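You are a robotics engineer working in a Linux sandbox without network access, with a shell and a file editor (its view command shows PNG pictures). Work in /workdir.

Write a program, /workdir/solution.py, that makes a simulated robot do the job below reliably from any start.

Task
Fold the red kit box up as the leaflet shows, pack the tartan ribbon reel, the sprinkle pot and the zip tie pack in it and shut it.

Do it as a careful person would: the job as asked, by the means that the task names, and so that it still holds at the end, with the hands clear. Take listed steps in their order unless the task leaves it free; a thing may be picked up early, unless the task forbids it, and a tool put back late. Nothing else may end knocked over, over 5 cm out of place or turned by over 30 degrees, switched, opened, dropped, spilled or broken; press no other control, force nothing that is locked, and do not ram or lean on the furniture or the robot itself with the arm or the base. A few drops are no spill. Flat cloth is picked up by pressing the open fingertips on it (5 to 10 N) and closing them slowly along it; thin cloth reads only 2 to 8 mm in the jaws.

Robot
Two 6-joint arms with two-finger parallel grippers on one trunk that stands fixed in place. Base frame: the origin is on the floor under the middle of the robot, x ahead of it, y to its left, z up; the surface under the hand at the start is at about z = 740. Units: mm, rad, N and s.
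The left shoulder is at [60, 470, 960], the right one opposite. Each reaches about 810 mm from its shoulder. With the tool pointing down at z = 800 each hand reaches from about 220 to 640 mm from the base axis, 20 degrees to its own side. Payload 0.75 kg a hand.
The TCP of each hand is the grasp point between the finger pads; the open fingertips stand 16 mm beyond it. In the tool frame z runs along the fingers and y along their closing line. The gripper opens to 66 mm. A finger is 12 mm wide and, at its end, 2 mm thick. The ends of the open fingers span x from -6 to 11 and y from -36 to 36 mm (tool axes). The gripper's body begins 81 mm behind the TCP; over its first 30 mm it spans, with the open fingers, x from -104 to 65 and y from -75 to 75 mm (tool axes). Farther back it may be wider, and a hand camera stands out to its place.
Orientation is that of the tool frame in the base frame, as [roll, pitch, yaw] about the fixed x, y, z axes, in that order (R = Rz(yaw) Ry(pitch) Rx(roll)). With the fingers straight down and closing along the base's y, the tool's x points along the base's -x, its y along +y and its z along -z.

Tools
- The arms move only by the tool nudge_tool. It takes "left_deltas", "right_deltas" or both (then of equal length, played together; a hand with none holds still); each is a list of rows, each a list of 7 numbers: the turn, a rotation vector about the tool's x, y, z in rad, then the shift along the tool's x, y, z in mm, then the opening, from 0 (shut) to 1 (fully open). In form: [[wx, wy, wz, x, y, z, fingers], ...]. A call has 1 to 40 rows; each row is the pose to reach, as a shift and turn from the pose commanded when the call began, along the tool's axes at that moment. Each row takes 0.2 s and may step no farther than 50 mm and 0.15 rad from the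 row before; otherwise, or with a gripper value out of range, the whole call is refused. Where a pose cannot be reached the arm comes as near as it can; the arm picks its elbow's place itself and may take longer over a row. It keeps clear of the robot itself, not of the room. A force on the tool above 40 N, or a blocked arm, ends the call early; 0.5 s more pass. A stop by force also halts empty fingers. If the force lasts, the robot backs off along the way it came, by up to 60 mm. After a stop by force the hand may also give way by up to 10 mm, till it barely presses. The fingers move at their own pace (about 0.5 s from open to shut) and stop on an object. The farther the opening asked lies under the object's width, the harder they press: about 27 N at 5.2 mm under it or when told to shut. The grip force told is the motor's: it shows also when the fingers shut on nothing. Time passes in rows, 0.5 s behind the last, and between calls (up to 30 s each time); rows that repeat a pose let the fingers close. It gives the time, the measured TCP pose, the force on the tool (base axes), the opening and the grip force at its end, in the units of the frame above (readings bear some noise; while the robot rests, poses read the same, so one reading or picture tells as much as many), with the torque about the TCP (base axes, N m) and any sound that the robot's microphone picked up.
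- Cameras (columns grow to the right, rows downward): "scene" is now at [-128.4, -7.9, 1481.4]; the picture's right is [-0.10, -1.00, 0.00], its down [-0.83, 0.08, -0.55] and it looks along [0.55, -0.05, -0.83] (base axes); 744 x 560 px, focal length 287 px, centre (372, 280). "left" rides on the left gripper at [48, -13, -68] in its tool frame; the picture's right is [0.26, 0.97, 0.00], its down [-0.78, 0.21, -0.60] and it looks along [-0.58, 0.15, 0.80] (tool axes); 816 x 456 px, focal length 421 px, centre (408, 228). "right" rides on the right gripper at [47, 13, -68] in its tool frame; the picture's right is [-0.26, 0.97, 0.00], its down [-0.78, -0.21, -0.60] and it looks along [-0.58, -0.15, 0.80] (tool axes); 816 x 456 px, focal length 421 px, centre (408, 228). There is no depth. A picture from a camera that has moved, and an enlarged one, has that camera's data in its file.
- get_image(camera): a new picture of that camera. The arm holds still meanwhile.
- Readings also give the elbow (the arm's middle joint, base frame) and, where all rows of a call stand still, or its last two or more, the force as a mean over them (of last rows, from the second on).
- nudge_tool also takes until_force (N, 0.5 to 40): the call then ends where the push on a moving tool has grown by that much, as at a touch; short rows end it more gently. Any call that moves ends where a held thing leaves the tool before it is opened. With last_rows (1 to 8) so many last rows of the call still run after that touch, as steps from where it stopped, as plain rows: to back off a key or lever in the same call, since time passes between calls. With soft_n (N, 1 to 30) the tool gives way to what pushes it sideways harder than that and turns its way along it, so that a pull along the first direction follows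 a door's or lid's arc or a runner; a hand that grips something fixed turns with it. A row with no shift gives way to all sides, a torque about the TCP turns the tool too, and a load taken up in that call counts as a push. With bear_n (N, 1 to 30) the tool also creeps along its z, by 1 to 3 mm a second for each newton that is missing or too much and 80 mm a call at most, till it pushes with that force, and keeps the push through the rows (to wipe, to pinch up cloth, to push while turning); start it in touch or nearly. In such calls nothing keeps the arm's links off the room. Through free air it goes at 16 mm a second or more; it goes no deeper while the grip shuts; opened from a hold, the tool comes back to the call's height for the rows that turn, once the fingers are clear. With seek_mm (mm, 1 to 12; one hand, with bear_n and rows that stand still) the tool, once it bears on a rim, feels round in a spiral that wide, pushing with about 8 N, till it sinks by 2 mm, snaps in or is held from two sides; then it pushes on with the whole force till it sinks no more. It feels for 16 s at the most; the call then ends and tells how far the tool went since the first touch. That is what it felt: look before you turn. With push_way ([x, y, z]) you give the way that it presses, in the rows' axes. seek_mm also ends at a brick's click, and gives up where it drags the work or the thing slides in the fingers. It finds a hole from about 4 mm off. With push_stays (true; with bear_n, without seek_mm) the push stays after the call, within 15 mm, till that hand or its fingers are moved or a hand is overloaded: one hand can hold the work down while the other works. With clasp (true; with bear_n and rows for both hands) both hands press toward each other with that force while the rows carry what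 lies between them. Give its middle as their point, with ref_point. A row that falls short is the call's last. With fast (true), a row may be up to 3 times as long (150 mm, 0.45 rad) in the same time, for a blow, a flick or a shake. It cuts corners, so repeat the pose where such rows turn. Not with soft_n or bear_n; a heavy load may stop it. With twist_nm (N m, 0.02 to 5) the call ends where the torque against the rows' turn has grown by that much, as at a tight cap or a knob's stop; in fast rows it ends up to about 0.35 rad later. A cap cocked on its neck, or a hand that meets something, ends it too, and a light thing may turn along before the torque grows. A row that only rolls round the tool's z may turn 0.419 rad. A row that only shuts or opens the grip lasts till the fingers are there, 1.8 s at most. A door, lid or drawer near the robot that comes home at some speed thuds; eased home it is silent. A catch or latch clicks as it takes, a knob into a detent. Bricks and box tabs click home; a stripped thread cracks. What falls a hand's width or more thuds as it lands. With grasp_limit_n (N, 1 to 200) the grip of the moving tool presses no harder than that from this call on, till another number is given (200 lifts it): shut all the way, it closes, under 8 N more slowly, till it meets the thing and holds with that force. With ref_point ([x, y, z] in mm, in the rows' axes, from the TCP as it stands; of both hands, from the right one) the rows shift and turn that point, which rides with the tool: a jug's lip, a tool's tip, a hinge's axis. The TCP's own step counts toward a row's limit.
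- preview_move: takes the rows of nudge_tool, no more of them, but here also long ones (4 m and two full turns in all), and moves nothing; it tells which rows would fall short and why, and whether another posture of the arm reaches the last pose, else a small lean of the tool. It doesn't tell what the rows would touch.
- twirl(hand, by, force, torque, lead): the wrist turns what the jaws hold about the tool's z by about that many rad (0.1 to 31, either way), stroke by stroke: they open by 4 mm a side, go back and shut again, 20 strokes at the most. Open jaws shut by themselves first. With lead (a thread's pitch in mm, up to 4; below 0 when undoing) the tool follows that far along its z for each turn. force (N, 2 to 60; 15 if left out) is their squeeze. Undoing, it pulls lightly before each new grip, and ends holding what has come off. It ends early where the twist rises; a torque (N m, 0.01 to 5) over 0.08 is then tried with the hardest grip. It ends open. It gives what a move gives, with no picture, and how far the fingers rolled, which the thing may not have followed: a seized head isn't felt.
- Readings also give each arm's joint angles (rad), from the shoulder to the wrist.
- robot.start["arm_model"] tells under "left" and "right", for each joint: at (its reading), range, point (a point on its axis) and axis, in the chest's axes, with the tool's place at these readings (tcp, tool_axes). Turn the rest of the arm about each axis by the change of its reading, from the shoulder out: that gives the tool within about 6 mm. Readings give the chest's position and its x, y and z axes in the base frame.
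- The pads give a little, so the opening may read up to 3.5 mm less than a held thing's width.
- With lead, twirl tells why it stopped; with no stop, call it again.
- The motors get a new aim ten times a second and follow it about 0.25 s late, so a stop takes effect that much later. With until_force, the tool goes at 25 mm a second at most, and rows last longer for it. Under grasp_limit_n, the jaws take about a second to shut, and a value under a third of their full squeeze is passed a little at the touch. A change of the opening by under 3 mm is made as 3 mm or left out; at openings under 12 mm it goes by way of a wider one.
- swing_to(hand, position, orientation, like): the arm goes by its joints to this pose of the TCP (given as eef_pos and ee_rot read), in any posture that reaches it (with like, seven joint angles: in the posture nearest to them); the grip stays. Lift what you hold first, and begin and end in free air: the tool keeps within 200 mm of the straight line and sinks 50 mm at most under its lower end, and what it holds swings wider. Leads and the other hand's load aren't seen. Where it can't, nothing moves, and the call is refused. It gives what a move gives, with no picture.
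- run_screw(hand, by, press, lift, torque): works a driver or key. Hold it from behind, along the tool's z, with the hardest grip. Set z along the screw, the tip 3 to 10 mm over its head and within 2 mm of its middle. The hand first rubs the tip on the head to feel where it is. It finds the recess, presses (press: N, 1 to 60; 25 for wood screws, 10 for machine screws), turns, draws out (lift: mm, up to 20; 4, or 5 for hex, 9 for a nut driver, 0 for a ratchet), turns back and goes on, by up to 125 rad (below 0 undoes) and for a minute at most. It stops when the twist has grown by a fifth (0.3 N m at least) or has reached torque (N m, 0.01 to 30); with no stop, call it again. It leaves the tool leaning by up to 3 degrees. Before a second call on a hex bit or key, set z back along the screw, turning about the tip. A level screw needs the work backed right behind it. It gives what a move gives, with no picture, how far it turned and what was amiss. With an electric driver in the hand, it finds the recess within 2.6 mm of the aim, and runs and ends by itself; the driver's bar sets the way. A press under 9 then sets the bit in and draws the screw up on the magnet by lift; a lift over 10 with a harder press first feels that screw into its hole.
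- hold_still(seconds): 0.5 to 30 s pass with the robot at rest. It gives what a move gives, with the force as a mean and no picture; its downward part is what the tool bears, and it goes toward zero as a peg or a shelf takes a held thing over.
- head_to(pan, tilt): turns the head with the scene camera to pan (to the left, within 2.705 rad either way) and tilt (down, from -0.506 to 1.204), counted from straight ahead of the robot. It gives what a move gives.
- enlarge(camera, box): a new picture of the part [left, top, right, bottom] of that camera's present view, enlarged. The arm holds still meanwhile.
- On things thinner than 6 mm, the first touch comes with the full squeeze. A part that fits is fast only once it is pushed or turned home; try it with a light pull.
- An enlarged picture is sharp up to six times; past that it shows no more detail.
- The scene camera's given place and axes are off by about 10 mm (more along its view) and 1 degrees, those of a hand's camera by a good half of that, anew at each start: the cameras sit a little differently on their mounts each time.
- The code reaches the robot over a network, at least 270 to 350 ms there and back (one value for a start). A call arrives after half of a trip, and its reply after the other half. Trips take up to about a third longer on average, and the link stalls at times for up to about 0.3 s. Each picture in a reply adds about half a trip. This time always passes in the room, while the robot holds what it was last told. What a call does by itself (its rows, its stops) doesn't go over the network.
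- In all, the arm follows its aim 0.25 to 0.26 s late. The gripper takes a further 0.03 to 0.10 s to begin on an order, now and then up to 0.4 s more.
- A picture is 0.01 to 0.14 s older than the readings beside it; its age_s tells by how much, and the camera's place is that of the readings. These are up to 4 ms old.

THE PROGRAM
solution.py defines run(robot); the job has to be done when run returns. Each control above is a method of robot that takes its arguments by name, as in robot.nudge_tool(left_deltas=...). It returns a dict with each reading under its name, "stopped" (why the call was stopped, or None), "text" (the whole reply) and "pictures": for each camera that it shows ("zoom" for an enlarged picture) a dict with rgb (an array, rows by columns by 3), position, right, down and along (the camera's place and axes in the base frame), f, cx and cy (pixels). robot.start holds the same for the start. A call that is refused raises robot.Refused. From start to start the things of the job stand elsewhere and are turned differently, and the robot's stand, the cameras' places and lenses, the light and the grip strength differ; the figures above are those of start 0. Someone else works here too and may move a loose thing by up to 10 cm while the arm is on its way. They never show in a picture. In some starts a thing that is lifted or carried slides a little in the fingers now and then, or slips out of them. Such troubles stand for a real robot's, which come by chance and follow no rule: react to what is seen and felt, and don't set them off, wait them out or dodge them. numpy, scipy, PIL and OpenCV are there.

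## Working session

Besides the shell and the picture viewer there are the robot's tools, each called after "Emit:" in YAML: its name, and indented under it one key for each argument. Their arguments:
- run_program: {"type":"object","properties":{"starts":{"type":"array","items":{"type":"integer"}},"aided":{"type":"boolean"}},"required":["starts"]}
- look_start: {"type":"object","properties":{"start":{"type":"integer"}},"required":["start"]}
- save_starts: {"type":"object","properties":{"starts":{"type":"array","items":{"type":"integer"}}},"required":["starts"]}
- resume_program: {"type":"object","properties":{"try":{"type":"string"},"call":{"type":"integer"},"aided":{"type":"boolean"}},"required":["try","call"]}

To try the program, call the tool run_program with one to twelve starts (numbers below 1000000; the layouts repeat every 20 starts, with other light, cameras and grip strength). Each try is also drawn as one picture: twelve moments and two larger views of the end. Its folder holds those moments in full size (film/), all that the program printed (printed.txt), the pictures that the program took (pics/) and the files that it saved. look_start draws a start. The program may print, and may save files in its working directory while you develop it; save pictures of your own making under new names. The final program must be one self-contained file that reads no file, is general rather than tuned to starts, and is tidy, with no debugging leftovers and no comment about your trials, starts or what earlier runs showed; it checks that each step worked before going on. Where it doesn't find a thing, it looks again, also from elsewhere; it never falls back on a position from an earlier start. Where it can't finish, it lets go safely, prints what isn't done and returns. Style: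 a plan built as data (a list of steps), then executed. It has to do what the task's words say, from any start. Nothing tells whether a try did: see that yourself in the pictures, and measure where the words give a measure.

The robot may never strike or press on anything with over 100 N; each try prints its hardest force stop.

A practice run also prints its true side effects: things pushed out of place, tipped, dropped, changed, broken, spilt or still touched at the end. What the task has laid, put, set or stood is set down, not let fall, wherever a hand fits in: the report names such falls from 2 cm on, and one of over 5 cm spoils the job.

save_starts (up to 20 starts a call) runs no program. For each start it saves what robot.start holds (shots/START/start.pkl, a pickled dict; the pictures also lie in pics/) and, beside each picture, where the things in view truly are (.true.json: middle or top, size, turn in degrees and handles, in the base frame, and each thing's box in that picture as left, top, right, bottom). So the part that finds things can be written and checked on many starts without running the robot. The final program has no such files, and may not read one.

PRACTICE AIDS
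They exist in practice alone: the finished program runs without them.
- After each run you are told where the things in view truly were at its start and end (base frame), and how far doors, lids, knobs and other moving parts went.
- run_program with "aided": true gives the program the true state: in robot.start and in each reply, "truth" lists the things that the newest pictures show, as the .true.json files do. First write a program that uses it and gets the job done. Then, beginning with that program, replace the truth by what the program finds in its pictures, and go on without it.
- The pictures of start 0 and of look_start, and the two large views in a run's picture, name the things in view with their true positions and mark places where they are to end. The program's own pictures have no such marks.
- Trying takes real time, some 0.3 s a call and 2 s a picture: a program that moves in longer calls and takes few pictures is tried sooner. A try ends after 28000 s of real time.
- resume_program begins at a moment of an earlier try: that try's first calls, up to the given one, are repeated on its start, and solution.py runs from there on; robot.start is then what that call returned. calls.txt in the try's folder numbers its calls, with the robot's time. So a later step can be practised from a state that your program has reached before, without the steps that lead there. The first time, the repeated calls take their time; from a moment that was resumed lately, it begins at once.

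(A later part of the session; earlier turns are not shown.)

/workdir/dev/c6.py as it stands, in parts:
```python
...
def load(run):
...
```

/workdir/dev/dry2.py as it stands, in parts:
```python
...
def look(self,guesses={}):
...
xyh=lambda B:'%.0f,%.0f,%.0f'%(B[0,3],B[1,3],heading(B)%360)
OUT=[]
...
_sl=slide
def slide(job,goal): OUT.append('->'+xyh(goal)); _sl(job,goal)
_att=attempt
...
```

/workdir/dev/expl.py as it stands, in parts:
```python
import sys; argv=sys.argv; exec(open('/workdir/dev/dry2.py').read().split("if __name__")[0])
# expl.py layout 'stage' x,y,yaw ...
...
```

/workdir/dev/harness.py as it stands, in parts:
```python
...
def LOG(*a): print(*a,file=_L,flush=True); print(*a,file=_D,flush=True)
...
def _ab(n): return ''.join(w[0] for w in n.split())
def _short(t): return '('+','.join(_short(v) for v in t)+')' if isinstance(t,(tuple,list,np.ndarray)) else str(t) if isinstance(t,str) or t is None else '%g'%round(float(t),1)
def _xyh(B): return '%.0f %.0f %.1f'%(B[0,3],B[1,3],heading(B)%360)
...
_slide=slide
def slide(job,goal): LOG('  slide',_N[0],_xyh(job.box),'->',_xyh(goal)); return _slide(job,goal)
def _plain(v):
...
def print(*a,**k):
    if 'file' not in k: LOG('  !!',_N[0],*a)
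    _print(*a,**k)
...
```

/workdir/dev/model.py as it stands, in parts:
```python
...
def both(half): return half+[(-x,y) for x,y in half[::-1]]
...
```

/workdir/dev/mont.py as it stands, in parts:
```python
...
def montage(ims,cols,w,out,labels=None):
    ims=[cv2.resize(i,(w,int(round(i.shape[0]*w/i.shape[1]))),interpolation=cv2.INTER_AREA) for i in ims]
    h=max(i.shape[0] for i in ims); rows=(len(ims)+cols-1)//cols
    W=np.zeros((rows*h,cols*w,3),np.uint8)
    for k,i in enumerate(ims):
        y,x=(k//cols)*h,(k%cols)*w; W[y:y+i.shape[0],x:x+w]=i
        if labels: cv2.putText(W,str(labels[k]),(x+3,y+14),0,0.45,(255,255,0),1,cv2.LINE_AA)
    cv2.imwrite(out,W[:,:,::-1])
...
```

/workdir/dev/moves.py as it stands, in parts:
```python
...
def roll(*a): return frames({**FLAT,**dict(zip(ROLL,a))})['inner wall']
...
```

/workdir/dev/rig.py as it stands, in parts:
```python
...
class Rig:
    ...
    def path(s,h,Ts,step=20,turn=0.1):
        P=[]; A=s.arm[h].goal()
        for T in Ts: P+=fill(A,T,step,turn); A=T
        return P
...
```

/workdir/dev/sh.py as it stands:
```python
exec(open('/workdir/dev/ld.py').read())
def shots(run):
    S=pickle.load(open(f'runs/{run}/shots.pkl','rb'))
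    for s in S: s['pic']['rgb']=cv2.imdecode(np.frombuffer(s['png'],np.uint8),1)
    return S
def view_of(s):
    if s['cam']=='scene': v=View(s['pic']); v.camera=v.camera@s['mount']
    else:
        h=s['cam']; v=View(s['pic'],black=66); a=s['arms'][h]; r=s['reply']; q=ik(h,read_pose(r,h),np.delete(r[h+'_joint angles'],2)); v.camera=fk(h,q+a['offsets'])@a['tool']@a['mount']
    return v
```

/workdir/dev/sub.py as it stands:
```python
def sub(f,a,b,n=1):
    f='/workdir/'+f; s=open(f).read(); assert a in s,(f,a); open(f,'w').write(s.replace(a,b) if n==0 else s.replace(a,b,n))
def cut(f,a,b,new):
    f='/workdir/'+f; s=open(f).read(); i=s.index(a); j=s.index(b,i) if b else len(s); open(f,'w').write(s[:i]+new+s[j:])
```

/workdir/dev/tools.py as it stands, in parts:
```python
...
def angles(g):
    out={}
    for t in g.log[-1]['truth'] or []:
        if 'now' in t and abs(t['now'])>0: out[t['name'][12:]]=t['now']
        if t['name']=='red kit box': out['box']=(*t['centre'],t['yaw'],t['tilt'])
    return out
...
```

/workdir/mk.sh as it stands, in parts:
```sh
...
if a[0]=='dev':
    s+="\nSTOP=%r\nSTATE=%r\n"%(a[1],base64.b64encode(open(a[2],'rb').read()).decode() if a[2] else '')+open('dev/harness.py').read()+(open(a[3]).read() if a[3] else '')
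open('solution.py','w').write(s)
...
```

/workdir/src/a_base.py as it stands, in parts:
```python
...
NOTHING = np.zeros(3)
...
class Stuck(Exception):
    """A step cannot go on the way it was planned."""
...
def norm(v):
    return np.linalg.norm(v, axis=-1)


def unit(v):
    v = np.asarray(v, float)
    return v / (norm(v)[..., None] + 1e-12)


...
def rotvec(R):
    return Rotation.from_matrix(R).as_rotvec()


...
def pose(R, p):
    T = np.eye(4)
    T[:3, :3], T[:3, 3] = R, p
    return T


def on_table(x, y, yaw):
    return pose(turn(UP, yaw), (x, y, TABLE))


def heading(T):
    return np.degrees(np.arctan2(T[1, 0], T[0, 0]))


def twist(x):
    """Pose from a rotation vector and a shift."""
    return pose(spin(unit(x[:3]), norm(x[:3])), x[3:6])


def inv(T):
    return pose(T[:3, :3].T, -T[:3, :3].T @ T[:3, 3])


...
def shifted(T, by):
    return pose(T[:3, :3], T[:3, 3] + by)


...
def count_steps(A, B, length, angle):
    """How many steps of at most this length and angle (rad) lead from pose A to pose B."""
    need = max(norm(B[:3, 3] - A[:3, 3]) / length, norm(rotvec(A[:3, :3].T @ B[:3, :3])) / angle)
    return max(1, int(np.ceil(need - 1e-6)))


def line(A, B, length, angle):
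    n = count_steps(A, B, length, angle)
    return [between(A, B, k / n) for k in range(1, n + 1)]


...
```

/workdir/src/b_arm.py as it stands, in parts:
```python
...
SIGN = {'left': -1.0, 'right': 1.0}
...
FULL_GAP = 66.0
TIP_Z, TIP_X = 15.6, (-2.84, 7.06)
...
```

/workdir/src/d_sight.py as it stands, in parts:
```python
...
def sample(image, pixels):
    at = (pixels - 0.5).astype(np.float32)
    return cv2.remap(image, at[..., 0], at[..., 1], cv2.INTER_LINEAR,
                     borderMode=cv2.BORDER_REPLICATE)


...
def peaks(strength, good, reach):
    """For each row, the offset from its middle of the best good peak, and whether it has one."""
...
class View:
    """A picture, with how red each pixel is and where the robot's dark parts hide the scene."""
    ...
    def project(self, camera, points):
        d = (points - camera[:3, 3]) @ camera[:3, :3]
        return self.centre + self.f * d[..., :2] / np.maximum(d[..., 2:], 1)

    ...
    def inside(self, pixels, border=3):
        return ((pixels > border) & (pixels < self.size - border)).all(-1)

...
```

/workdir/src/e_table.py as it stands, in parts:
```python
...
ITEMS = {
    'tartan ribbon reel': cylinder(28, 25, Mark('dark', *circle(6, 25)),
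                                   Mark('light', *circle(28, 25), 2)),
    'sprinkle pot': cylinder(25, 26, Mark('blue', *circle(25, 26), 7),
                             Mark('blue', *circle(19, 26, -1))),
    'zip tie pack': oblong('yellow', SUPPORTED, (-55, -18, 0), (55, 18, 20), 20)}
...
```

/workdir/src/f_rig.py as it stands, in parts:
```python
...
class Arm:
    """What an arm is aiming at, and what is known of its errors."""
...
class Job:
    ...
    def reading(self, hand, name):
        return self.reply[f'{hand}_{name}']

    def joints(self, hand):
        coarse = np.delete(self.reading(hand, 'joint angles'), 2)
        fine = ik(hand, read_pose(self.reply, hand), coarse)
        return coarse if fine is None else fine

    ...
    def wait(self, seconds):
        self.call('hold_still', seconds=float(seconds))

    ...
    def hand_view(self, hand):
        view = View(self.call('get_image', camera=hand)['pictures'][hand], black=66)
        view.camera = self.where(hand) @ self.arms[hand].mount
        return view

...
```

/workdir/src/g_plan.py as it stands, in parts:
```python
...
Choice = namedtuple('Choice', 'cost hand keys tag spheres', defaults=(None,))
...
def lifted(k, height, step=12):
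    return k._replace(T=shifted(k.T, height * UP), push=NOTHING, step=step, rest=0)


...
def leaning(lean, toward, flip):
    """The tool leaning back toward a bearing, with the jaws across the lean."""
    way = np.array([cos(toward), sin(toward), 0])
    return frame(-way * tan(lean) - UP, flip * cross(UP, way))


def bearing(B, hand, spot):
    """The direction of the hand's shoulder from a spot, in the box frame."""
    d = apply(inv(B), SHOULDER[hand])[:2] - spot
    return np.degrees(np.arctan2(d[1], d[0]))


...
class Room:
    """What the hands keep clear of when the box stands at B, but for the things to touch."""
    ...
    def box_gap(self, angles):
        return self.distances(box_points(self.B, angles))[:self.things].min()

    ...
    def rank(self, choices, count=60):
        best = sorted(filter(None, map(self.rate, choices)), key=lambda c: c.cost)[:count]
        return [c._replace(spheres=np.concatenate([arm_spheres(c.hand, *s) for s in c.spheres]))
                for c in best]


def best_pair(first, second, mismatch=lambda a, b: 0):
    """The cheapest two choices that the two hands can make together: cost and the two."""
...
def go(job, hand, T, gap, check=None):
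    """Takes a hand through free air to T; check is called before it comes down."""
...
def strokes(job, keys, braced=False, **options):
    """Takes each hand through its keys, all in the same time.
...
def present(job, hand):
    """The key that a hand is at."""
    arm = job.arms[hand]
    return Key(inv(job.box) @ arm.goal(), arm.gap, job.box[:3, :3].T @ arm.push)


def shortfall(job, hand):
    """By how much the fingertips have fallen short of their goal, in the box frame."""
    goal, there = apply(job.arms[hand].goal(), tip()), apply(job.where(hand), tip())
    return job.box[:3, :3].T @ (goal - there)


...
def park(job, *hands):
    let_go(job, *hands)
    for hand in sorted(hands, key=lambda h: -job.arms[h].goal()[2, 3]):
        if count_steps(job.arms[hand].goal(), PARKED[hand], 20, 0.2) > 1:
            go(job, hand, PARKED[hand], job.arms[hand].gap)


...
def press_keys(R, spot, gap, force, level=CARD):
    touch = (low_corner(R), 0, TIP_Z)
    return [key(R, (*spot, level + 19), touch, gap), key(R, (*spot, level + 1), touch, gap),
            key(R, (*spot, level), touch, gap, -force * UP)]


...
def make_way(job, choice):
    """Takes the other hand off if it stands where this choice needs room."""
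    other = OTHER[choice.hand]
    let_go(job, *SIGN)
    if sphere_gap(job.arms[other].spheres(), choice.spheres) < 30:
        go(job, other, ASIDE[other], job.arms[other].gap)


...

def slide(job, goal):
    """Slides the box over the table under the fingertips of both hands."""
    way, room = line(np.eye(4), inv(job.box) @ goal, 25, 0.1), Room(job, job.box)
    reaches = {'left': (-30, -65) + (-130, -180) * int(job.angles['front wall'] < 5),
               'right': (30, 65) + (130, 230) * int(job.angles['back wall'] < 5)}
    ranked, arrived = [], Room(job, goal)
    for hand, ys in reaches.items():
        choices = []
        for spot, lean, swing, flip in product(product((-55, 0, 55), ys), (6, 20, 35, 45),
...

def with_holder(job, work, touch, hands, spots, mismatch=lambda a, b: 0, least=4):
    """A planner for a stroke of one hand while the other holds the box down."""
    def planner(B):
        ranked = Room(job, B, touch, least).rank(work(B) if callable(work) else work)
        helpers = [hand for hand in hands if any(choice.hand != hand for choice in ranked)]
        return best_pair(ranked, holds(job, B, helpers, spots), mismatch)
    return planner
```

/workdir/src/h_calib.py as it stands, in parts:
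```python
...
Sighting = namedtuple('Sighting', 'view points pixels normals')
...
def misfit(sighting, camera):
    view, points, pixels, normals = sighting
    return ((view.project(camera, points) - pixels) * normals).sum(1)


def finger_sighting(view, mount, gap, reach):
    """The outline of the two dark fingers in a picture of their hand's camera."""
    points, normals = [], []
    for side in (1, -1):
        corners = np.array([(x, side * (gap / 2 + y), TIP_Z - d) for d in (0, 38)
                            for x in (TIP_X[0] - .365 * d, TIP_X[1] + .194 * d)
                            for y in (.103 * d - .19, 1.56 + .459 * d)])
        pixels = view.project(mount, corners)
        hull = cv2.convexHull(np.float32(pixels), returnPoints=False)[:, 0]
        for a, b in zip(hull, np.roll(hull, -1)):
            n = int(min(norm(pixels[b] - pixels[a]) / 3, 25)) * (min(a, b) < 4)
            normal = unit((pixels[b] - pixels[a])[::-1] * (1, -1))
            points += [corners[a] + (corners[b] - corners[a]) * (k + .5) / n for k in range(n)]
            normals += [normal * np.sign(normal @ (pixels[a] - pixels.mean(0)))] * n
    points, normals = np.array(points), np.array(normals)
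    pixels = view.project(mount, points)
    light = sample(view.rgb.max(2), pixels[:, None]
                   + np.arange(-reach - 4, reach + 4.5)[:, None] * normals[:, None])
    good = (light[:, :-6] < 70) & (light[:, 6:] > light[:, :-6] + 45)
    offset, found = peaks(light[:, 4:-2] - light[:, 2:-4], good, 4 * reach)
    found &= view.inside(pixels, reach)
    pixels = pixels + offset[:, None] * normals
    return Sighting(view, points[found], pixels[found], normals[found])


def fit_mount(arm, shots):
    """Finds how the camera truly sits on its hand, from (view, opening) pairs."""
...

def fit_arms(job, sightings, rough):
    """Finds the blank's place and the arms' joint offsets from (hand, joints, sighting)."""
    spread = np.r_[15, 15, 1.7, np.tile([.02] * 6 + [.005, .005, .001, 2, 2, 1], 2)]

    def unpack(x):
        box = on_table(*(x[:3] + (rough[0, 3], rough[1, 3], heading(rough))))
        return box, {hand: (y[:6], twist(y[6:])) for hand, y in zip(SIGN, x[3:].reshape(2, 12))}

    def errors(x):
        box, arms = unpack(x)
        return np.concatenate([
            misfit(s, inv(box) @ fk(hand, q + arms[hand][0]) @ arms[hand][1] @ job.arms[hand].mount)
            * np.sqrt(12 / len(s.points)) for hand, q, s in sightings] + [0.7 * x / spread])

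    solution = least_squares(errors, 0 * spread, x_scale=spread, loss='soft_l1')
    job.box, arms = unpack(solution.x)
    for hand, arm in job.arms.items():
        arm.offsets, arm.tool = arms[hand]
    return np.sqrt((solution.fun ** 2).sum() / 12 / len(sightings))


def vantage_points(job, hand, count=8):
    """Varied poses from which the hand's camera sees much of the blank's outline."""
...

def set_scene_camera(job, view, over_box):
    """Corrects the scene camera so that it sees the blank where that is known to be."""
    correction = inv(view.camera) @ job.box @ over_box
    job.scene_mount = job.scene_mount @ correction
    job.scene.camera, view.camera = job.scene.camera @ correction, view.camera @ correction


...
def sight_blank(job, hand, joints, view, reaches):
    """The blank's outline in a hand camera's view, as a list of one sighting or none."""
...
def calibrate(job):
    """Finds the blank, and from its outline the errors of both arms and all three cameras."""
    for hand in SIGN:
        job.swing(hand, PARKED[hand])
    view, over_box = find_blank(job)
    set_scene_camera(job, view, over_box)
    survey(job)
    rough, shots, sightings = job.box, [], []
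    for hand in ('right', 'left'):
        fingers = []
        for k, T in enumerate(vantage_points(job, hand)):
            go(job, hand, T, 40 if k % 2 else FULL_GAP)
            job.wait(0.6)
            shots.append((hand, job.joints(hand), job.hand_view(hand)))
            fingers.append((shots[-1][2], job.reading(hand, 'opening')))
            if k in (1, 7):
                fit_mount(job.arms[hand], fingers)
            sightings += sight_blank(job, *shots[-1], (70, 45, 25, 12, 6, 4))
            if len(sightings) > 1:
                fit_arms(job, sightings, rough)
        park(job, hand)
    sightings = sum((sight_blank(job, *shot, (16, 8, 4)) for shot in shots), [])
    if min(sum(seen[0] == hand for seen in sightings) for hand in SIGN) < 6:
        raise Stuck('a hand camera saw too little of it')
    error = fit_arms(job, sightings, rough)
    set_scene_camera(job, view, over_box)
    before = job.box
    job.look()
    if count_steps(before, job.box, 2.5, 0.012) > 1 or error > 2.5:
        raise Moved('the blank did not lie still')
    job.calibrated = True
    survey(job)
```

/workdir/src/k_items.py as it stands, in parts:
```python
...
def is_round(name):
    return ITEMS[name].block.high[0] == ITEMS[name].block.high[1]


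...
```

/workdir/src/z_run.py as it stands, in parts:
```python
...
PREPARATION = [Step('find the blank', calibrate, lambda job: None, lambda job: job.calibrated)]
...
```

```bash
cd /workdir && python3 - <<'E'
exec(open('dev/sh.py').read())
S=shots('068_start5')
for s in S:
    r=s['reply']; print(s['n'],r['left_eef_pos'],r['left_ee_rot'],r['left_joint angles'],r['left_wrist_force'])
a=S[0]['arms']
for h in a: print(h,np.degrees(a[h]['offsets']),a[h]['tool'][:3,3],np.degrees(rotvec(a[h]['tool'][:3,:3])),(inv(a[h]['told_mount'])@a[h]['mount'])[:3,3])
montage([s['pic']['rgb'] for s in S],2,640,'/tmp/m.png')
E
```

```text
166 [384.5, 78.9, 810.4] [3.122, -0.115, -1.723] [0.84, 0.679, 0.0, 1.407, 0.12, 1.002, 2.194] [-0.2, 0.0, 2.4]
170 [335.7, 77.7, 778.0] [3.101, -0.084, -1.688] [0.922, 0.672, 0.0, 1.546, 0.113, 0.894, 2.302] [9.6, -9.5, -4.1]
172 [307.0, 69.9, 777.9] [3.108, -0.071, -1.618] [0.99, 0.644, 0.0, 1.599, 0.091, 0.862, 2.454] [4.8, -6.1, -5.4]
174 [279.6, 60.3, 778.1] [3.11, -0.058, -1.546] [1.056, 0.632, 0.0, 1.625, 0.073, 0.85, 2.601] [7.9, -11.0, -4.3]
left [ 2.08  0.69 -0.83 -3.79 -1.82  6.16] [ 5.45 -0.72 31.4 ] [-2.17  0.51 -0.  ] [ 14.72  13.38 -22.44]
right [-0.25  0.07 -0.19 -0.88  1.38 -2.45] [0.61 0.97 0.61] [-0.14  0.1  -0.  ] [ 0.69  8.16 -6.29]
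```

View /tmp/m.png

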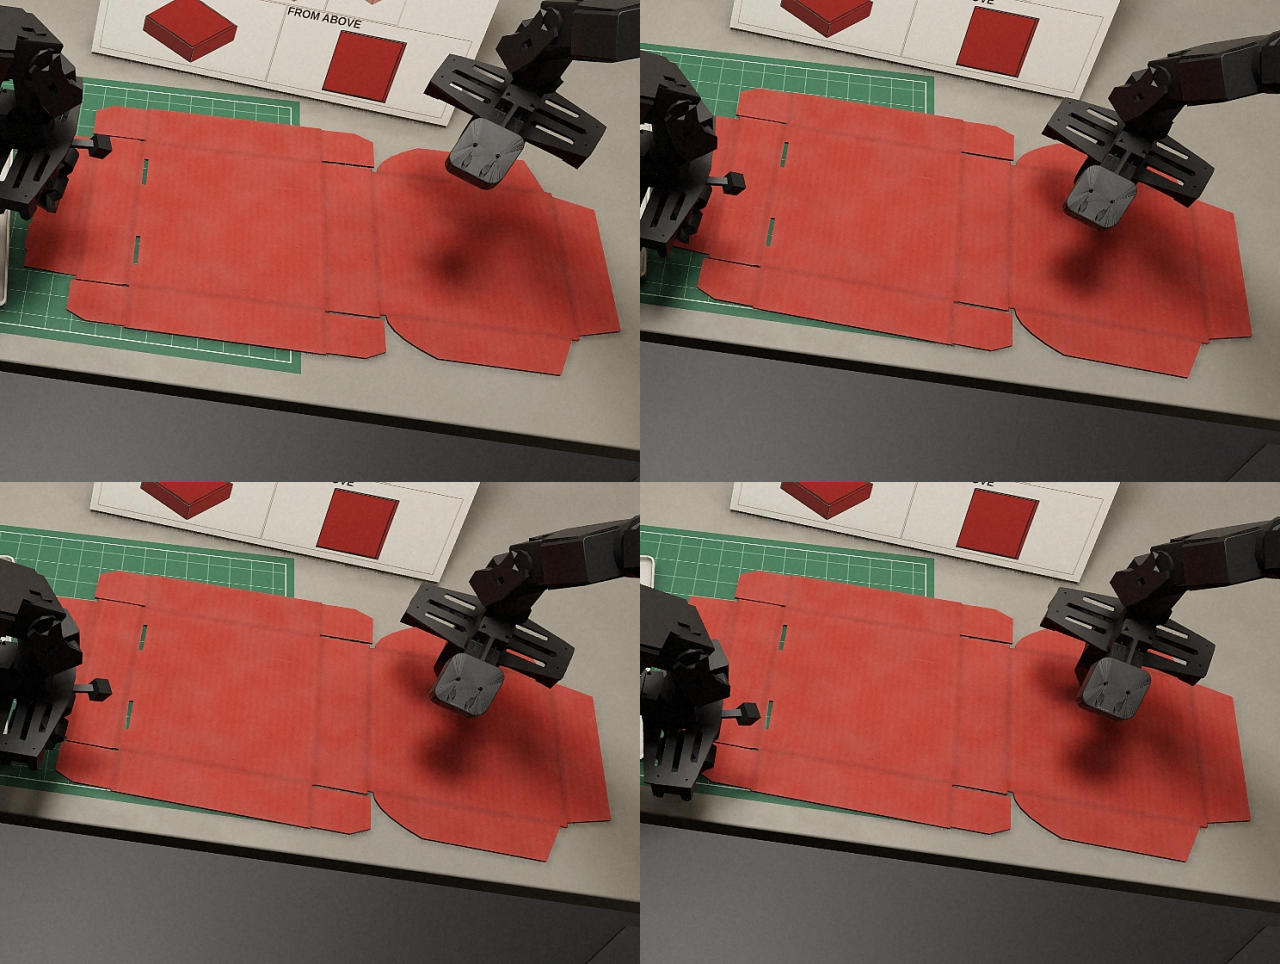

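```bash
cd /workdir && cat > dev/fm.py <<'E'
exec(open('/workdir/dev/sh.py').read())
def hand_shots(run,h):
    S=[s for s in shots(run) if s['cam']==h][:8]
    arm=Arm.__new__(Arm); arm.__dict__.update(S[0]['arms'][h])
    return arm,[(View(s['pic'],black=66),s['reply'][h+'_opening']) for s in S]
def drawf(view,mount,gap,col,im):
    for side in (1,-1):
        c=np.array([(x,side*(gap/2+y),TIP_Z-d) for d in (0,38) for x in (TIP_X[0]-.365*d,TIP_X[1]+.194*d) for y in (.103*d-.19,1.56+.459*d)])
        cv2.polylines(im,[np.int32(cv2.convexHull(np.float32(view.project(mount,c))))],True,col,1)
if __name__=='__main__':
  ims=[]
  for run in sys.argv[1:]:
    for h in SIGN:
        arm,sh=hand_shots(run,h)
        for n in (2,8):
            fit_mount(arm,sh[:n]); D=inv(arm.told_mount)@arm.mount; print(run,h,n,D[:3,3],np.degrees(rotvec(D[:3,:3])))
        for v,g in sh[:2]:
            im=np.uint8(255*(v.rgb/255)**.6).copy(); drawf(v,arm.told_mount,g,(255,255,0),im); drawf(v,arm.mount,g,(0,255,0),im); ims.append(im)
  montage(ims[:4],2,640,'/tmp/m.png')
E
python3 dev/fm.py 065_start5 065_start14 064_start19
```

```text
065_start5 left 2 [ 10.26   3.24 -13.43] [-0.58 -3.29  1.82]
065_start5 left 8 [ 14.72  13.38 -22.44] [-0.35 -5.64  3.2 ]
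065_start5 right 2 [ 0.67  8.14 -6.3 ] [-0.34 -0.21  0.55]
065_start5 right 8 [ 0.69  8.16 -6.29] [-0.32 -0.23  0.53]
065_start14 left 2 [ 0.57 -0.07  0.29] [-0.56  0.15 -0.24]
065_start14 left 8 [ 0.56 -0.05  0.3 ] [-0.54  0.15 -0.23]
065_start14 right 2 [-0.99  0.22  2.23] [ 0.41 -0.09 -0.82]
065_start14 right 8 [-1.06  0.23  2.22] [ 0.41 -0.04 -0.82]
064_start19 left 2 [ 4.85 -1.1  -1.48] [ 0.05  0.33 -0.2 ]
064_start19 left 8 [ 4.84 -1.12 -1.49] [ 0.04  0.35 -0.19]
064_start19 right 2 [ -1.82  -7.49 -15.9 ] [ 0.32 -0.17  0.36]
064_start19 right 8 [ -1.82  -7.53 -15.78] [ 0.35 -0.18  0.36]
```

View /tmp/m.png

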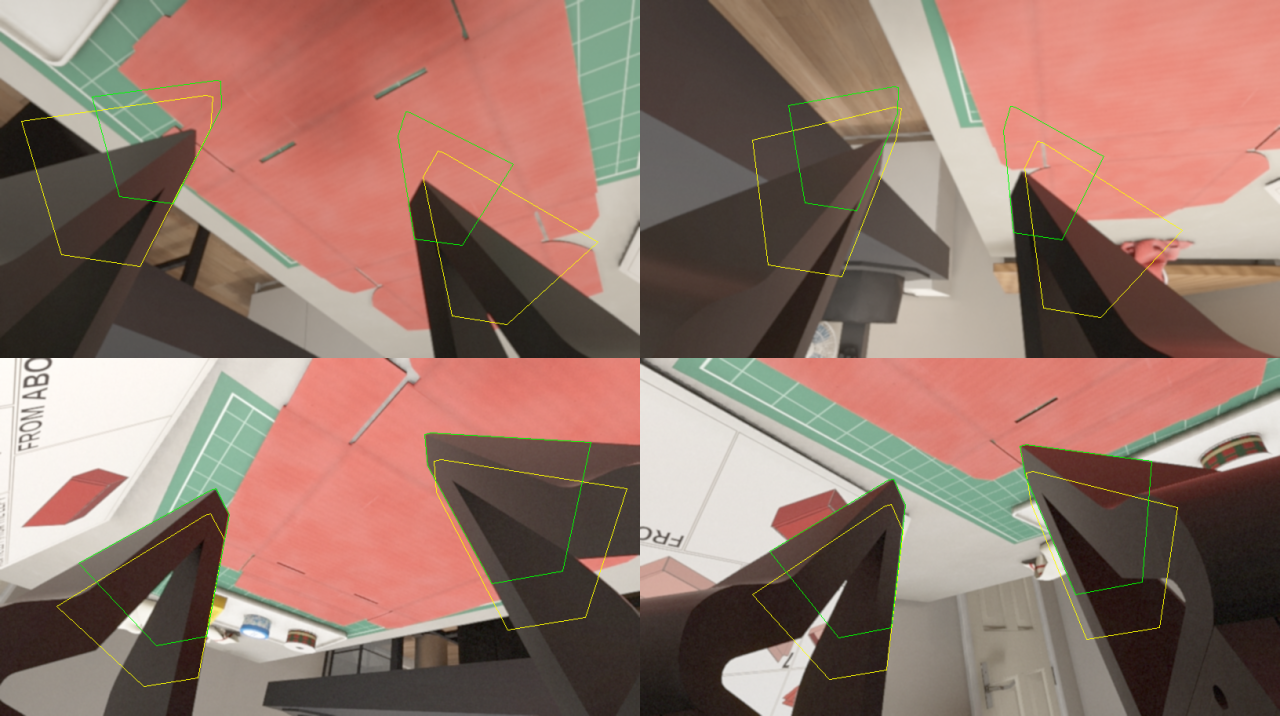

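```bash
cd /workdir && python3 - <<'E'
import sys; sys.path.insert(0,'/workdir/dev')
from sub import *
cut('src/h_calib.py',"def finger_sighting","def fit_arms",'''def finger_outline(view, mount, gap):
    """Points on the fingers' outline as their hand's camera sees it, and the way out of it."""
    points, normals = [], []
    for side in (1, -1):
        corners = np.array([(x, side * (gap / 2 + y), TIP_Z - d) for d in (0, 38)
                            for x in (TIP_X[0] - .365 * d, TIP_X[1] + .194 * d)
                            for y in (.103 * d - .19, 1.56 + .459 * d)])
        pixels = view.project(mount, corners)
        hull = cv2.convexHull(np.float32(pixels), returnPoints=False)[:, 0]
        for a, b in zip(hull, np.roll(hull, -1)):
            n = int(min(norm(pixels[b] - pixels[a]) / 3, 25)) * (min(a, b) < 4)
            normal = unit((pixels[b] - pixels[a])[::-1] * (1, -1))
            points += [corners[a] + (corners[b] - corners[a]) * (k + .5) / n for k in range(n)]
            normals += [normal * np.sign(normal @ (pixels[a] - pixels.mean(0)))] * n
    return np.array(points), np.array(normals)


def finger_sighting(view, light, mount, gap, reach):
    points, normals = finger_outline(view, mount, gap)
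    pixels = view.project(mount, points)
    across = sample(light, pixels[:, None]
                    + np.arange(-reach - 4, reach + 4.5)[:, None] * normals[:, None])
    good = (across[:, :-6] < 75) & (across[:, 6:] > across[:, :-6] + 30)
    offset, found = peaks(across[:, 4:-2] - across[:, 2:-4], good, 4 * reach)
    found &= view.inside(pixels, reach)
    pixels = pixels + offset[:, None] * normals
    return Sighting(view, points[found], pixels[found], normals[found])


def fit_mount(arm, groups):
    """Finds how the camera truly sits on its hand, from groups of (view, opening).

    In the mean of the views with one opening, the dark fingers stand out from all else.
    """
    view = groups[0][0][0]
    means = [(np.mean([v.rgb.max(2) for v, _ in group], 0), np.mean([gap for _, gap in group]))
             for group in groups]
    shifts, merit = np.array(list(product(np.arange(-24, 25, 2.0), repeat=3))), 0
    for light, gap in means:
        points, normals = finger_outline(view, arm.told_mount, gap)
        pixels = view.project(arm.told_mount, points - shifts[:, None] @ arm.told_mount[:3, :3].T)
        inner, outer = (np.clip(sample(light, pixels + d * normals), 55, 100) for d in (-7, 7))
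        merit += (outer - inner).mean(1)
    x, spread = np.r_[NOTHING, shifts[np.argmax(merit)]], np.repeat((.012, 8), 3)
    for reach in (14, 6, 3):
        seen = [finger_sighting(view, light, arm.told_mount @ twist(x), gap, reach)
                for light, gap in means]

        def errors(x):
            return np.concatenate([misfit(s, arm.told_mount @ twist(x)) for s in seen] + [x / spread])
        x = least_squares(errors, x, x_scale=spread, loss='cauchy', f_scale=reach / 4).x
    arm.mount = arm.told_mount @ twist(x)


''')
cut('src/h_calib.py',"    rough, shots, sightings = job.box","    set_scene_camera(job, view, over_box)\n    before",'''    rough, shots, sightings = job.box, [], []
    for hand in ('right', 'left'):
        fingers = []
        for k, T in enumerate(vantage_points(job, hand)):
            go(job, hand, T, 40 if k % 2 else FULL_GAP)
            job.wait(0.6)
            shots.append((hand, job.joints(hand), job.hand_view(hand)))
            fingers.append((shots[-1][2], job.reading(hand, 'opening')))
        park(job, hand)
        fit_mount(job.arms[hand], (fingers[::2], fingers[1::2]))
    for shot in shots:
        sightings += sight_blank(job, *shot, (70, 45, 25, 12, 6, 4))
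        if len(sightings) > 1:
            fit_arms(job, sightings, rough)
    sightings = sum((sight_blank(job, *shot, (16, 8, 4)) for shot in shots), [])
    if min(sum(seen[0] == hand for seen in sightings) for hand in SIGN) < 6:
        raise Stuck('a hand camera saw too little of it')
    error = fit_arms(job, sightings, rough)
    if max(norm(arm.tool[:3, 3]) for arm in job.arms.values()) > 6:
        raise Stuck('what the hand cameras saw does not fit together')
''')
sub('dev/fm.py',"""        for n in (2,8):
            fit_mount(arm,sh[:n]);""","""        for n in (2,8):
            fit_mount(arm,(sh[:n:2],sh[1:n:2]));""")
E
time python3 dev/fm.py 065_start5 065_start14 064_start19; cat > /tmp/t.py <<'E'
exec(open('/workdir/dev/fm.py').read().split("if __name__")[0])
ims=[]
for s in range(20):
    st=pickle.load(open(f'shots/{s}/start.pkl','rb'))
    for h in SIGN:
        arm=Arm(h,st); v=View(st['pictures'][h]); g=st[h+'_opening']; fit_mount(arm,([(v,g)],)); D=inv(arm.told_mount)@arm.mount
        sg=finger_sighting(v,v.rgb.max(2),arm.mount,g,3); n=len(finger_outline(v,arm.mount,g)[0])
        print(s,h[0],D[:3,3].round(0),np.degrees(rotvec(D[:3,:3])).round(1),'%.2f %.2f'%(len(sg.points)/n,np.abs(misfit(sg,arm.mount)).mean()),end=' | ' if h=='left' else '\n')
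E
python3 /tmp/t.py
```

```text
065_start5 left 2 [ 5.17 -9.32 -0.65] [-0.39 -0.37  0.08]
065_start5 left 8 [ 5.26 -9.4  -0.64] [-0.45 -0.42  0.09]
065_start5 right 2 [ 0.67  8.13 -6.3 ] [-0.35 -0.21  0.55]
065_start5 right 8 [ 0.67  8.17 -6.28] [-0.32 -0.22  0.53]
065_start14 left 2 [ 0.52 -0.06  0.28] [-0.55  0.19 -0.25]
065_start14 left 8 [ 0.54 -0.04  0.3 ] [-0.53  0.16 -0.23]
065_start14 right 2 [-0.99  0.22  2.23] [ 0.4  -0.09 -0.82]
065_start14 right 8 [-1.08  0.21  2.23] [ 0.4  -0.03 -0.82]
064_start19 left 2 [ 4.86 -1.1  -1.48] [ 0.06  0.33 -0.2 ]
064_start19 left 8 [ 4.82 -1.14 -1.49] [ 0.03  0.35 -0.19]
064_start19 right 2 [ -1.83  -7.49 -15.9 ] [ 0.32 -0.17  0.36]
064_start19 right 8 [ -1.8   -7.48 -15.9 ] [ 0.33 -0.19  0.35]
0 l [ 1.  3. -1.] [ 0.1  0.3 -0.7] 0.99 0.10 | 0 r [5. 4. 8.] [ 0.2 -0.7 -0.3] 0.98 0.13
1 l [1. 0. 3.] [-0.2 -0.   0.1] 0.98 0.17 | 1 r [-3.  3.  7.] [ 0.2 -0.5 -0. ] 0.97 0.12
2 l [-3. -3.  6.] [-0.3  0.7  0.2] 0.98 0.12 | 2 r [ 3.  7. -7.] [ 0.5 -0.1 -0.4] 1.00 0.12
3 l [  2.   5. -10.] [-0.2  0.1 -0.3] 1.00 0.12 | 3 r [ 4.  6. -3.] [-0.   0.7  0.5] 1.00 0.12
4 l [ 0. -1. -2.] [0.3 0.  0.3] 1.00 0.12 | 4 r [  2.  -3. -10.] [0.2 0.3 0.4] 1.00 0.15
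5 l [ 5. -9. -1.] [-0.5 -0.3  0.1] 0.99 0.21 | 5 r [ 1.  8. -6.] [-0.3 -0.3  0.5] 1.00 0.10
6 l [-5.  5. 10.] [-0.3  0.5 -0.4] 0.93 0.20 | 6 r [1. 2. 3.] [-0.7 -0.2  0.5] 0.99 0.11
7 l [ 1.  1. -5.] [-0.   0.6  0.2] 1.00 0.14 | 7 r [  0.  -7. -12.] [-0.3 -0.1 -0.1] 1.00 0.15
8 l [ 1. -4.  3.] [0.2 0.5 0.1] 0.98 0.19 | 8 r [-6.  1.  7.] [-0.2 -0.1 -0.2] 0.96 0.13
9 l [ 5. -0. 13.] [-0.5 -0.1 -0.4] 0.94 0.14 | 9 r [-2.  1.  1.] [ 0.3 -0.7  0.1] 0.99 0.11
10 l [4. 1. 3.] [-0.1  0.7 -0.2] 0.98 0.13 | 10 r [ 1. -2.  8.] [ 0.4  0.3 -0.2] 0.98 0.18
11 l [3. 3. 9.] [ 0.4  0.3 -0.6] 0.96 0.17 | 11 r [3. 2. 6.] [-0.4 -0.2 -0.4] 0.99 0.14
12 l [ 1. -4.  8.] [-0.1 -0.1 -0. ] 0.94 0.16 | 12 r [-7. -2.  2.] [ 0.3 -0.3  0.2] 0.98 0.11
13 l [ 3. -1. -3.] [-0.3  0.4 -0.1] 0.99 0.12 | 13 r [-5. -1. 16.] [0.2 0.4 0.3] 0.92 0.11
14 l [ 1. -0.  0.] [-0.5  0.2 -0.2] 0.99 0.13 | 14 r [-1.  0.  2.] [ 0.4 -0.  -0.8] 0.98 0.12
15 l [ 2. -2. -9.] [0.2 0.1 0.1] 1.00 0.09 | 15 r [  1.  -3. -13.] [-0.4 -0.6 -0.1] 1.00 0.18
16 l [-1.  3. 16.] [0.2 0.2 0.2] 0.93 0.16 | 16 r [-1.  2. -3.] [-0.  -0.7  0.1] 1.00 0.08
17 l [-3.  2.  3.] [ 0.2  0.3 -0. ] 1.00 0.14 | 17 r [ 2. -6.  0.] [-0.2 -0.  -0. ] 0.99 0.12
18 l [-8. -1.  6.] [0.4 0.1 0. ] 0.99 0.19 | 18 r [ 3. -2.  9.] [-0.3 -0.5  0.9] 0.97 0.14
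19 l [ 5. -1. -2.] [ 0.   0.5 -0.2] 0.95 0.20 | 19 r [ -2.  -7. -16.] [ 0.3 -0.3  0.3] 1.00 0.14
real	0m8.424s
user	0m7.166s
sys	0m1.012s
```

```bash
cd /workdir && python3 - <<'E'
import sys; sys.path.insert(0,'/workdir/dev')
from sub import *
cut('src/g_plan.py',"def slide(job, goal):","def with_holder",'''def sliders(job, goal):
    """Where to press to slide the box: with one hand if it needn't turn, or else with both."""
    room, arrived, ranked = Room(job, job.box), Room(job, goal), []
    reaches = {'left': (-30, -65) + (-130, -180) * int(job.angles['front wall'] < 5),
               'right': (30, 65) + (130, 230) * int(job.angles['back wall'] < 5)}
    turning = abs(heading(inv(job.box) @ goal)) > 0.1
    for hand, ys in reaches.items():
        choices = []
        for spot, lean, swing, flip in product(product((-55, 0, 55), ys), (6, 20, 35, 45),
                                               (-45, 0, 45), (1, -1)):
            R = leaning(lean, bearing(job.box, hand, spot) + swing, flip)
            cost = (lean / 30) ** 2 + (-abs(spot[1]) if turning else np.hypot(*spot)) / 150
            choices.append(Choice(cost, hand, press_keys(R, spot, 0, 11), spot))
        ranked.append(room.rank(filter(None, map(arrived.rate, choices)), 40))
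    if turning:
        return list(filter(None, best_pair(*ranked)[1:]))
    return sorted(ranked[0] + ranked[1], key=lambda choice: choice.cost)[:1]


def slide(job, goal, choices):
    """Slides the box over the table under the fingertips."""
    hands, start = [choice.hand for choice in choices], job.box
    make_way(job, choices[0])
    for choice in choices:
        reach(job, choice.hand, choice.keys, job.check_box if choice is choices[-1] else None)
    strokes(job, {choice.hand: choice.keys[1:] for choice in choices})
    for _ in range(3):
        if len(hands) == 1:
            goal = pose(job.box[:3, :3], goal[:3, 3])
        way = line(np.eye(4), inv(job.box) @ goal, 25, 0.1)
        strokes(job, {hand: [k._replace(T=M @ k.T, step=12) for M in way]
                      for hand in hands for k in [present(job, hand)]})
        job.box = goal
        job.look()
        if count_steps(job.box, goal, 4, 0.02) == 1 or count_steps(job.box, start, 4, 0.02) == 1:
            break
    eased = {hand: k._replace(T=shifted(k.T, -shortfall(job, hand) * (1, 1, 0)))
             for hand in hands for k in [present(job, hand)]}
    strokes(job, {hand: [k._replace(push=k.push / 2), lifted(k, 0), lifted(k, 25)]
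                  for hand, k in eased.items()})


def arrange(job, home, planner, later={}, ease=1.5, enough=9):
    """Gives the planner's choices, after sliding the box near home if that serves them.

    later holds crease angles that also need room; ease is what it is worth not to slide.
    """
    def remoteness(B):
        turned = heading(B) % 360 - 180
        return (((B[0, 3] - home[0]) / 28) ** 2 + ((B[1, 3] - home[1]) / 70) ** 2
                + (turned / 7) ** 2)

    def clearance(B):
        room = Room(job, B)
        return min(room.box_gap(job.angles), room.box_gap({**job.angles, **later}))

    def better_place(yaws):
        best, goal, tried = plan[0] + remoteness(job.box) - ease, None, 0
        least = plan[0] if plan[0] < enough else 0
        grid = product(home[0] + np.arange(-90, 31, 15), home[1] + np.arange(-180, 31, 12), yaws)
        for B in sorted((on_table(*spot) for spot in grid), key=remoteness):
            if remoteness(B) > best - least or tried > 24 and best < np.inf:
                break
            if clearance(B) > 5:
                cost = planner(B)[0] + remoteness(B) + max(0, 14 - clearance(B)) / 3
                tried += 1
                if cost < best:
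                    best, goal = cost, B
        return goal

    plan, now = planner(job.box) if clearance(job.box) > 1 else (np.inf,), heading(job.box) % 360
    for yaws in ([now if abs(now - yaw) < 2 else yaw for yaw in range(150, 201, 10)], [now]):
        goal = better_place(yaws)
        choices = goal is not None and sliders(job, goal)
        if choices:
            slide(job, goal, choices)
            plan = planner(job.box)
        if choices or goal is None:
            break
    if plan[0] == np.inf:
        raise Stuck('the hands find no postures for it')
    return plan[1:]


''')
sub('dev/harness.py',"def slide(job,goal): LOG('  slide',_N[0],_xyh(job.box),'->',_xyh(goal)); return _slide(job,goal)","def slide(job,goal,ch): LOG('  slide',_N[0],_xyh(job.box),'->',_xyh(goal),[c.hand[0]+_short(c.tag) for c in ch]); return _slide(job,goal,ch)")
sub('dev/dry2.py',"def slide(job,goal): OUT.append('->'+xyh(goal)); _sl(job,goal)","def slide(job,goal,ch): OUT.append('->'+xyh(goal)+('' if len(ch)>1 else ch[0].hand[0].upper())); _sl(job,goal,ch)")
sub('dev/harness.py',"def _short(t): return ","def _short(t): return '(%.0f,%.0f)'%tuple(t[:2,3]) if np.ndim(t)==2 and isinstance(t,np.ndarray) else ")
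sub('dev/harness.py',"def _short(t): return '(%.0f,%.0f)'%tuple(t[:2,3]) if np.ndim(t)==2 and isinstance(t,np.ndarray) else ","def _short(t): return '(%.0f,%.0f)'%tuple(t[:2,3]) if isinstance(t,np.ndarray) and t.ndim==2 else ")
E
cat >> dev/harness.py <<'E'
_spot=spot_shape
def spot_shape(view,shape,*a):
    b,m=_spot(view,shape,*a); n=[k for k,v in ITEMS.items() if v is shape]
    t=[t for t in _TR['raw'] or [] if n and t['name']==n[0]]
    LOG('  spot',_N[0],n[0][:6] if n else 'thing',_xyh(b.pose),'merit %.2f'%m,'err %.1f %.1f yaw %.0f tilt %s'%(*(b.pose[:2,3]-t[0]['centre'][:2]),(heading(b.pose)-t[0]['yaw']+90)%180-90 if not is_round(n[0]) else 0,t[0].get('tilt')) if t else '')
    return b,m
_fa=fit_arms
_LASTFIT=[0]
def fit_arms(*a): _LASTFIT[0]=_fa(*a); return _LASTFIT[0]
_cal=calibrate
def _calib(job):
    _cal(job); LOG('  calib %.2f'%_LASTFIT[0],*[(h[0],np.degrees(a.offsets).round(1).tolist(),a.tool[:3,3].round(1).tolist()) for h,a in job.arms.items()],list(job.things))
PREPARATION[0]=PREPARATION[0]._replace(act=_calib)
E
cat > dev/dryall.sh <<'E'
cd /workdir; python3 dev/dry2.py 0 1 2 3 4 5 6 7 8 9 > /tmp/d0.txt 2>&1 & python3 dev/dry2.py 10 11 12 13 14 15 16 17 18 19 > /tmp/d1.txt 2>&1; wait; cat /tmp/d0.txt /tmp/d1.txt
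E
timeout 570 bash dev/dryall.sh | cut -c1-420
```

```text
Trying to pack the zip tie pack: the hands find no postures for it.
0 321,-69,160  ls:->355,-102,180r3[6s] rs:->400,-126,180Rr5[18s] rbe:r2 rfe:l1 lbe:r4 lfe:->355,-66,180Rl3 rfw:l1 riwd:l2 cth:l0 llot:->380,-66,180Rr1 rbw:r3 rw:r1 lw:r2 f:r1 ptrr:l1 psp:l4 pztp: | t 654 calls 160 looks 52 cpu 58 FAIL
After trying to pack the tartan ribbon reel: the left hand does not reach.
1 410,-230,165  rs:->415,-174,190r3[6s] ls:->355,-186,180r3[7s] lbe:->385,-174,190r4 lfe:l6 rbe:r3 rfe:->385,-210,180l5[5s] rfw:->360,-186,180Rl3 riwd:->330,-102,180Rl5 cth:l1 llot:->380,-78,180Rr1 rbw:r3 rw:r1 lw:r2 f:r1 ptrr:l1 ptrr: | t 666 calls 166 looks 56 cpu 29 FAIL
Trying to pack the zip tie pack: the hands find no postures for it.
2 318,-115,197  ls:->370,-90,180r3 rs:->400,-174,180Rr5[11s] rbe:r3 rfe:->370,-114,180Rl1[10s] lbe:r4 lfe:->355,-66,180Rl3 rfw:l1 riwd:l2 cth:l0 llot:->380,-66,180Rr1 rbw:r3 rw:r1 lw:r2 f:r1 ptrr:l1 psp:l4 pztp: | t 686 calls 166 looks 55 cpu 55 FAIL
Trying to pack the zip tie pack: the hands find no postures for it.
3 358,-177,163  ls:->355,-162,180r3 rs:->400,-174,180Rr5[7s] rbe:r3 rfe:->370,-162,180Rl2[8s] lbe:->400,-162,180Rr5 lfe:->370,-162,190l5[6s] rfw:->360,-174,180l2 riwd:->330,-102,180Rl3 cth:l1 llot:->380,-78,180Rr1 rbw:r3 rw:r1 lw:r2 f:r1 ptrr:l1 psp:l4 pztp: | t 739 calls 185 looks 61 cpu 55 FAIL
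Trying to pack the zip tie pack: the hands find no postures for it.
4 290,-155,166  ls:->340,-150,180r3 rs:->400,-138,180Rr5[6s] rbe:r2 rfe:l2 lbe:->385,-138,180Rr4 lfe:->340,-150,180Rl7[5s] rfw:l2 riwd:->375,-66,180Rl2 cth:l0 llot:r0 rbw:r3 rw:r1 lw:r2 f:r1 ptrr:l1 psp:l3 pztp: | t 682 calls 165 looks 55 cpu 45 FAIL
Trying to pack the zip tie pack: the hands find no postures for it.
5 429,-118,186  rs:->400,-126,180r3 ls:->355,-162,180Rr4[7s] lbe:->385,-126,180Rr4 lfe:->340,-126,180Rl5 rbe:r7 rfe:->370,-126,180Rl2[10s] rfw:l3 riwd:->360,-66,180Rl2 cth:l1 llot:r0 rbw:r3 rw:r0 lw:r1 f:r0 ptrr:l1 psp:l3 pztp: | t 687 calls 167 looks 57 cpu 57 FAIL
Trying to pack the zip tie pack: the hands find no postures for it.
6 360,-143,159  ls:->355,-138,180r3 rs:->400,-162,180Rr5[8s] rbe:r3 rfe:l4 lbe:r5 lfe:->340,-150,180Rl7 rfw:l2 riwd:->360,-78,180Rl2 cth:l1 llot:r1 rbw:r3 rw:r1 lw:r1 f:r1 ptrr:l1 psp:l4 pztp: | t 645 calls 157 looks 53 cpu 44 FAIL
7 400,-136,180  rs:r4 ls:->355,-102,180Rr4[6s] lbe:r4 lfe:l4 rbe:r4 rfe:->370,-102,180Rl2[12s] rfw:l1 riwd:l4 cth:l1 llot:r3 rbw:r3 rw:r3 lw:r3 f:r3 ptrr:l3 psp:l6 pztp:->315,-46,180Rl8[8s] sl:->380,-90,180Rr1 | t 756 calls 180 looks 59 cpu 32 
Trying to roll the inner wall down: the hands find no postures for it.
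8 327,-245,183  ls:->370,-234,180r3 rs:->385,-222,190r11[5s] rbe:r4 rfe:->370,-234,180l9 lbe:->370,-234,190r5 lfe:->370,-234,170r5[7s] rfw:->360,-234,190l4 riwd: | t 342 calls 97 looks 36 cpu 28 FAIL
Trying to pack the zip tie pack: the hands find no postures for it.
9 407,-102,212  rs:->400,-114,180r3[9s] ls:->355,-114,180Rr5[6s] lbe:r4 lfe:l5 rbe:r5 rfe:->370,-114,180Rl2[11s] rfw:l2 riwd:->360,-66,180Rl2 cth:l1 llot:r0 rbw:r3 rw:r0 lw:r1 f:r0 ptrr:l1 psp:l3 pztp: | t 651 calls 155 looks 53 cpu 57 FAIL
Trying to pack the zip tie pack: the hands find no postures for it.
10 380,-127,177  ls:r4 rs:->400,-126,180r5[20s] rbe:r2 rfe:l1 lbe:r4 lfe:->355,-66,180Rl3 rfw:l1 riwd:l2 cth:l0 llot:->380,-66,180Rr1 rbw:r3 rw:r1 lw:r2 f:r1 ptrr:l1 psp:l3 pztp: | t 634 calls 152 looks 50 cpu 55 FAIL
Trying to pack the zip tie pack: the hands find no postures for it.
11 304,-124,161  ls:->355,-138,180r3 rs:->400,-150,180Rr4[10s] rbe:r3 rfe:l3 lbe:r4 lfe:->340,-126,180Rl6 rfw:l3 riwd:->360,-66,180Rl2 cth:l1 llot:r0 rbw:r3 rw:r0 lw:r1 f:r0 ptrr:l1 psp:l3 pztp: | t 653 calls 156 looks 53 cpu 45 FAIL
Trying to pack the zip tie pack: the hands find no postures for it.
12 331,-275,170  ls:->370,-210,180r3 rs:->385,-210,180Rr9[6s] rbe:r4 rfe:l5 lbe:->370,-222,190r5 lfe:->370,-222,170r6[7s] rfw:->345,-222,180l4 riwd:->330,-126,180Rl5 cth:l1 llot:->365,-114,180Rr3 rbw:r3 rw:r3 lw:r3 f:r3 ptrr:l3 psp:l8 pztp: | t 709 calls 175 looks 58 cpu 37 FAIL
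Trying to pack the zip tie pack: the hands find no postures for it.
13 331,-87,160  ls:->355,-102,180r3 rs:->400,-126,180Rr5[17s] rbe:r2 rfe:l1 lbe:r4 lfe:->355,-90,180Rl5 rfw:l4 riwd:l3 cth:l0 llot:->380,-78,180Rr1 rbw:r3 rw:r1 lw:r2 f:r1 ptrr:l1 psp:l4 pztp: | t 665 calls 159 looks 53 cpu 54 FAIL
Trying to pack the zip tie pack: the hands find no postures for it.
14 374,-83,180  ls:r4 rs:->400,-126,180Rr5[16s] rbe:r2 rfe:l1 lbe:r4 lfe:->355,-90,180Rl5 rfw:l2 riwd:l3 cth:l0 llot:->380,-78,180Rr1 rbw:r3 rw:r1 lw:r2 f:r1 ptrr:l1 psp:l4 pztp: | t 652 calls 153 looks 51 cpu 50 FAIL
Trying to pack the zip tie pack: the hands find no postures for it.
15 375,-118,195  ls:->370,-114,180r3 rs:->400,-126,180Rr5[12s] rbe:r2 rfe:l1 lbe:r4 lfe:->340,-114,180Rl5 rfw:l3 riwd:l4 cth:l1 llot:->380,-90,180Rr2 rbw:r4 rw:r2 lw:r3 f:r2 ptrr:l2 psp:l5 pztp: | t 677 calls 160 looks 53 cpu 45 FAIL
Trying to pack the zip tie pack: the hands find no postures for it.
16 358,-45,155  ls:->370,-90,180r3 rs:->400,-126,180Rr5[19s] rbe:r2 rfe:l1 lbe:r4 lfe:->355,-66,180Rl3 rfw:l1 riwd:l2 cth:l0 llot:->380,-66,180Rr1 rbw:r4 rw:r1 lw:r2 f:r1 ptrr:l1 psp:l3 pztp: | t 651 calls 160 looks 52 cpu 54 FAIL
Trying to pack the zip tie pack: the hands find no postures for it.
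17 292,-130,151  ls:->355,-138,180r3 rs:->385,-126,190r7[7s] rbe:r2 rfe:->370,-126,180l1[6s] lbe:r4 lfe:->370,-126,190l4 rfw:->360,-138,180l1 riwd:->345,-90,180Rl2 cth:l1 llot:->380,-66,180Rr1 rbw:r3 rw:r1 lw:r2 f:r1 ptrr:l1 psp:l4 pztp: | t 724 calls 176 looks 59 cpu 52 FAIL
18 416,-93,151  rs:->400,-90,180r2 ls:->355,-102,180Rr4[6s] lbe:r4 lfe:l4 rbe:r4 rfe:->370,-102,180Rl2[12s] rfw:l1 riwd:l4 cth:l1 llot:r3 rbw:r3 rw:r3 lw:r3 f:r3 ptrr:l3 psp:l6 pztp:->315,-46,180Rl8[8s] sl:->380,-90,180Rr1 | t 772 calls 186 looks 61 cpu 33 
Trying to pack the zip tie pack: the hands find no postures for it.
19 439,-287,179  rs:->370,-234,190r12[7s] ls:->355,-234,190Rr7[6s] lbe:r5 lfe:->355,-234,170r5[7s] rbe:->385,-234,180r5 rfe:->370,-234,180Rl10 rfw:->315,-234,180Rl4 riwd:->300,-138,180Rl6 cth:l2 llot:->365,-138,180Rr4 rbw:r4 rw:r4 lw:r4 f:r4 ptrr:l4 psp:->345,-130,180Rl12 pztp: | t 702 calls 182 looks 61 cpu 47 FAIL
```

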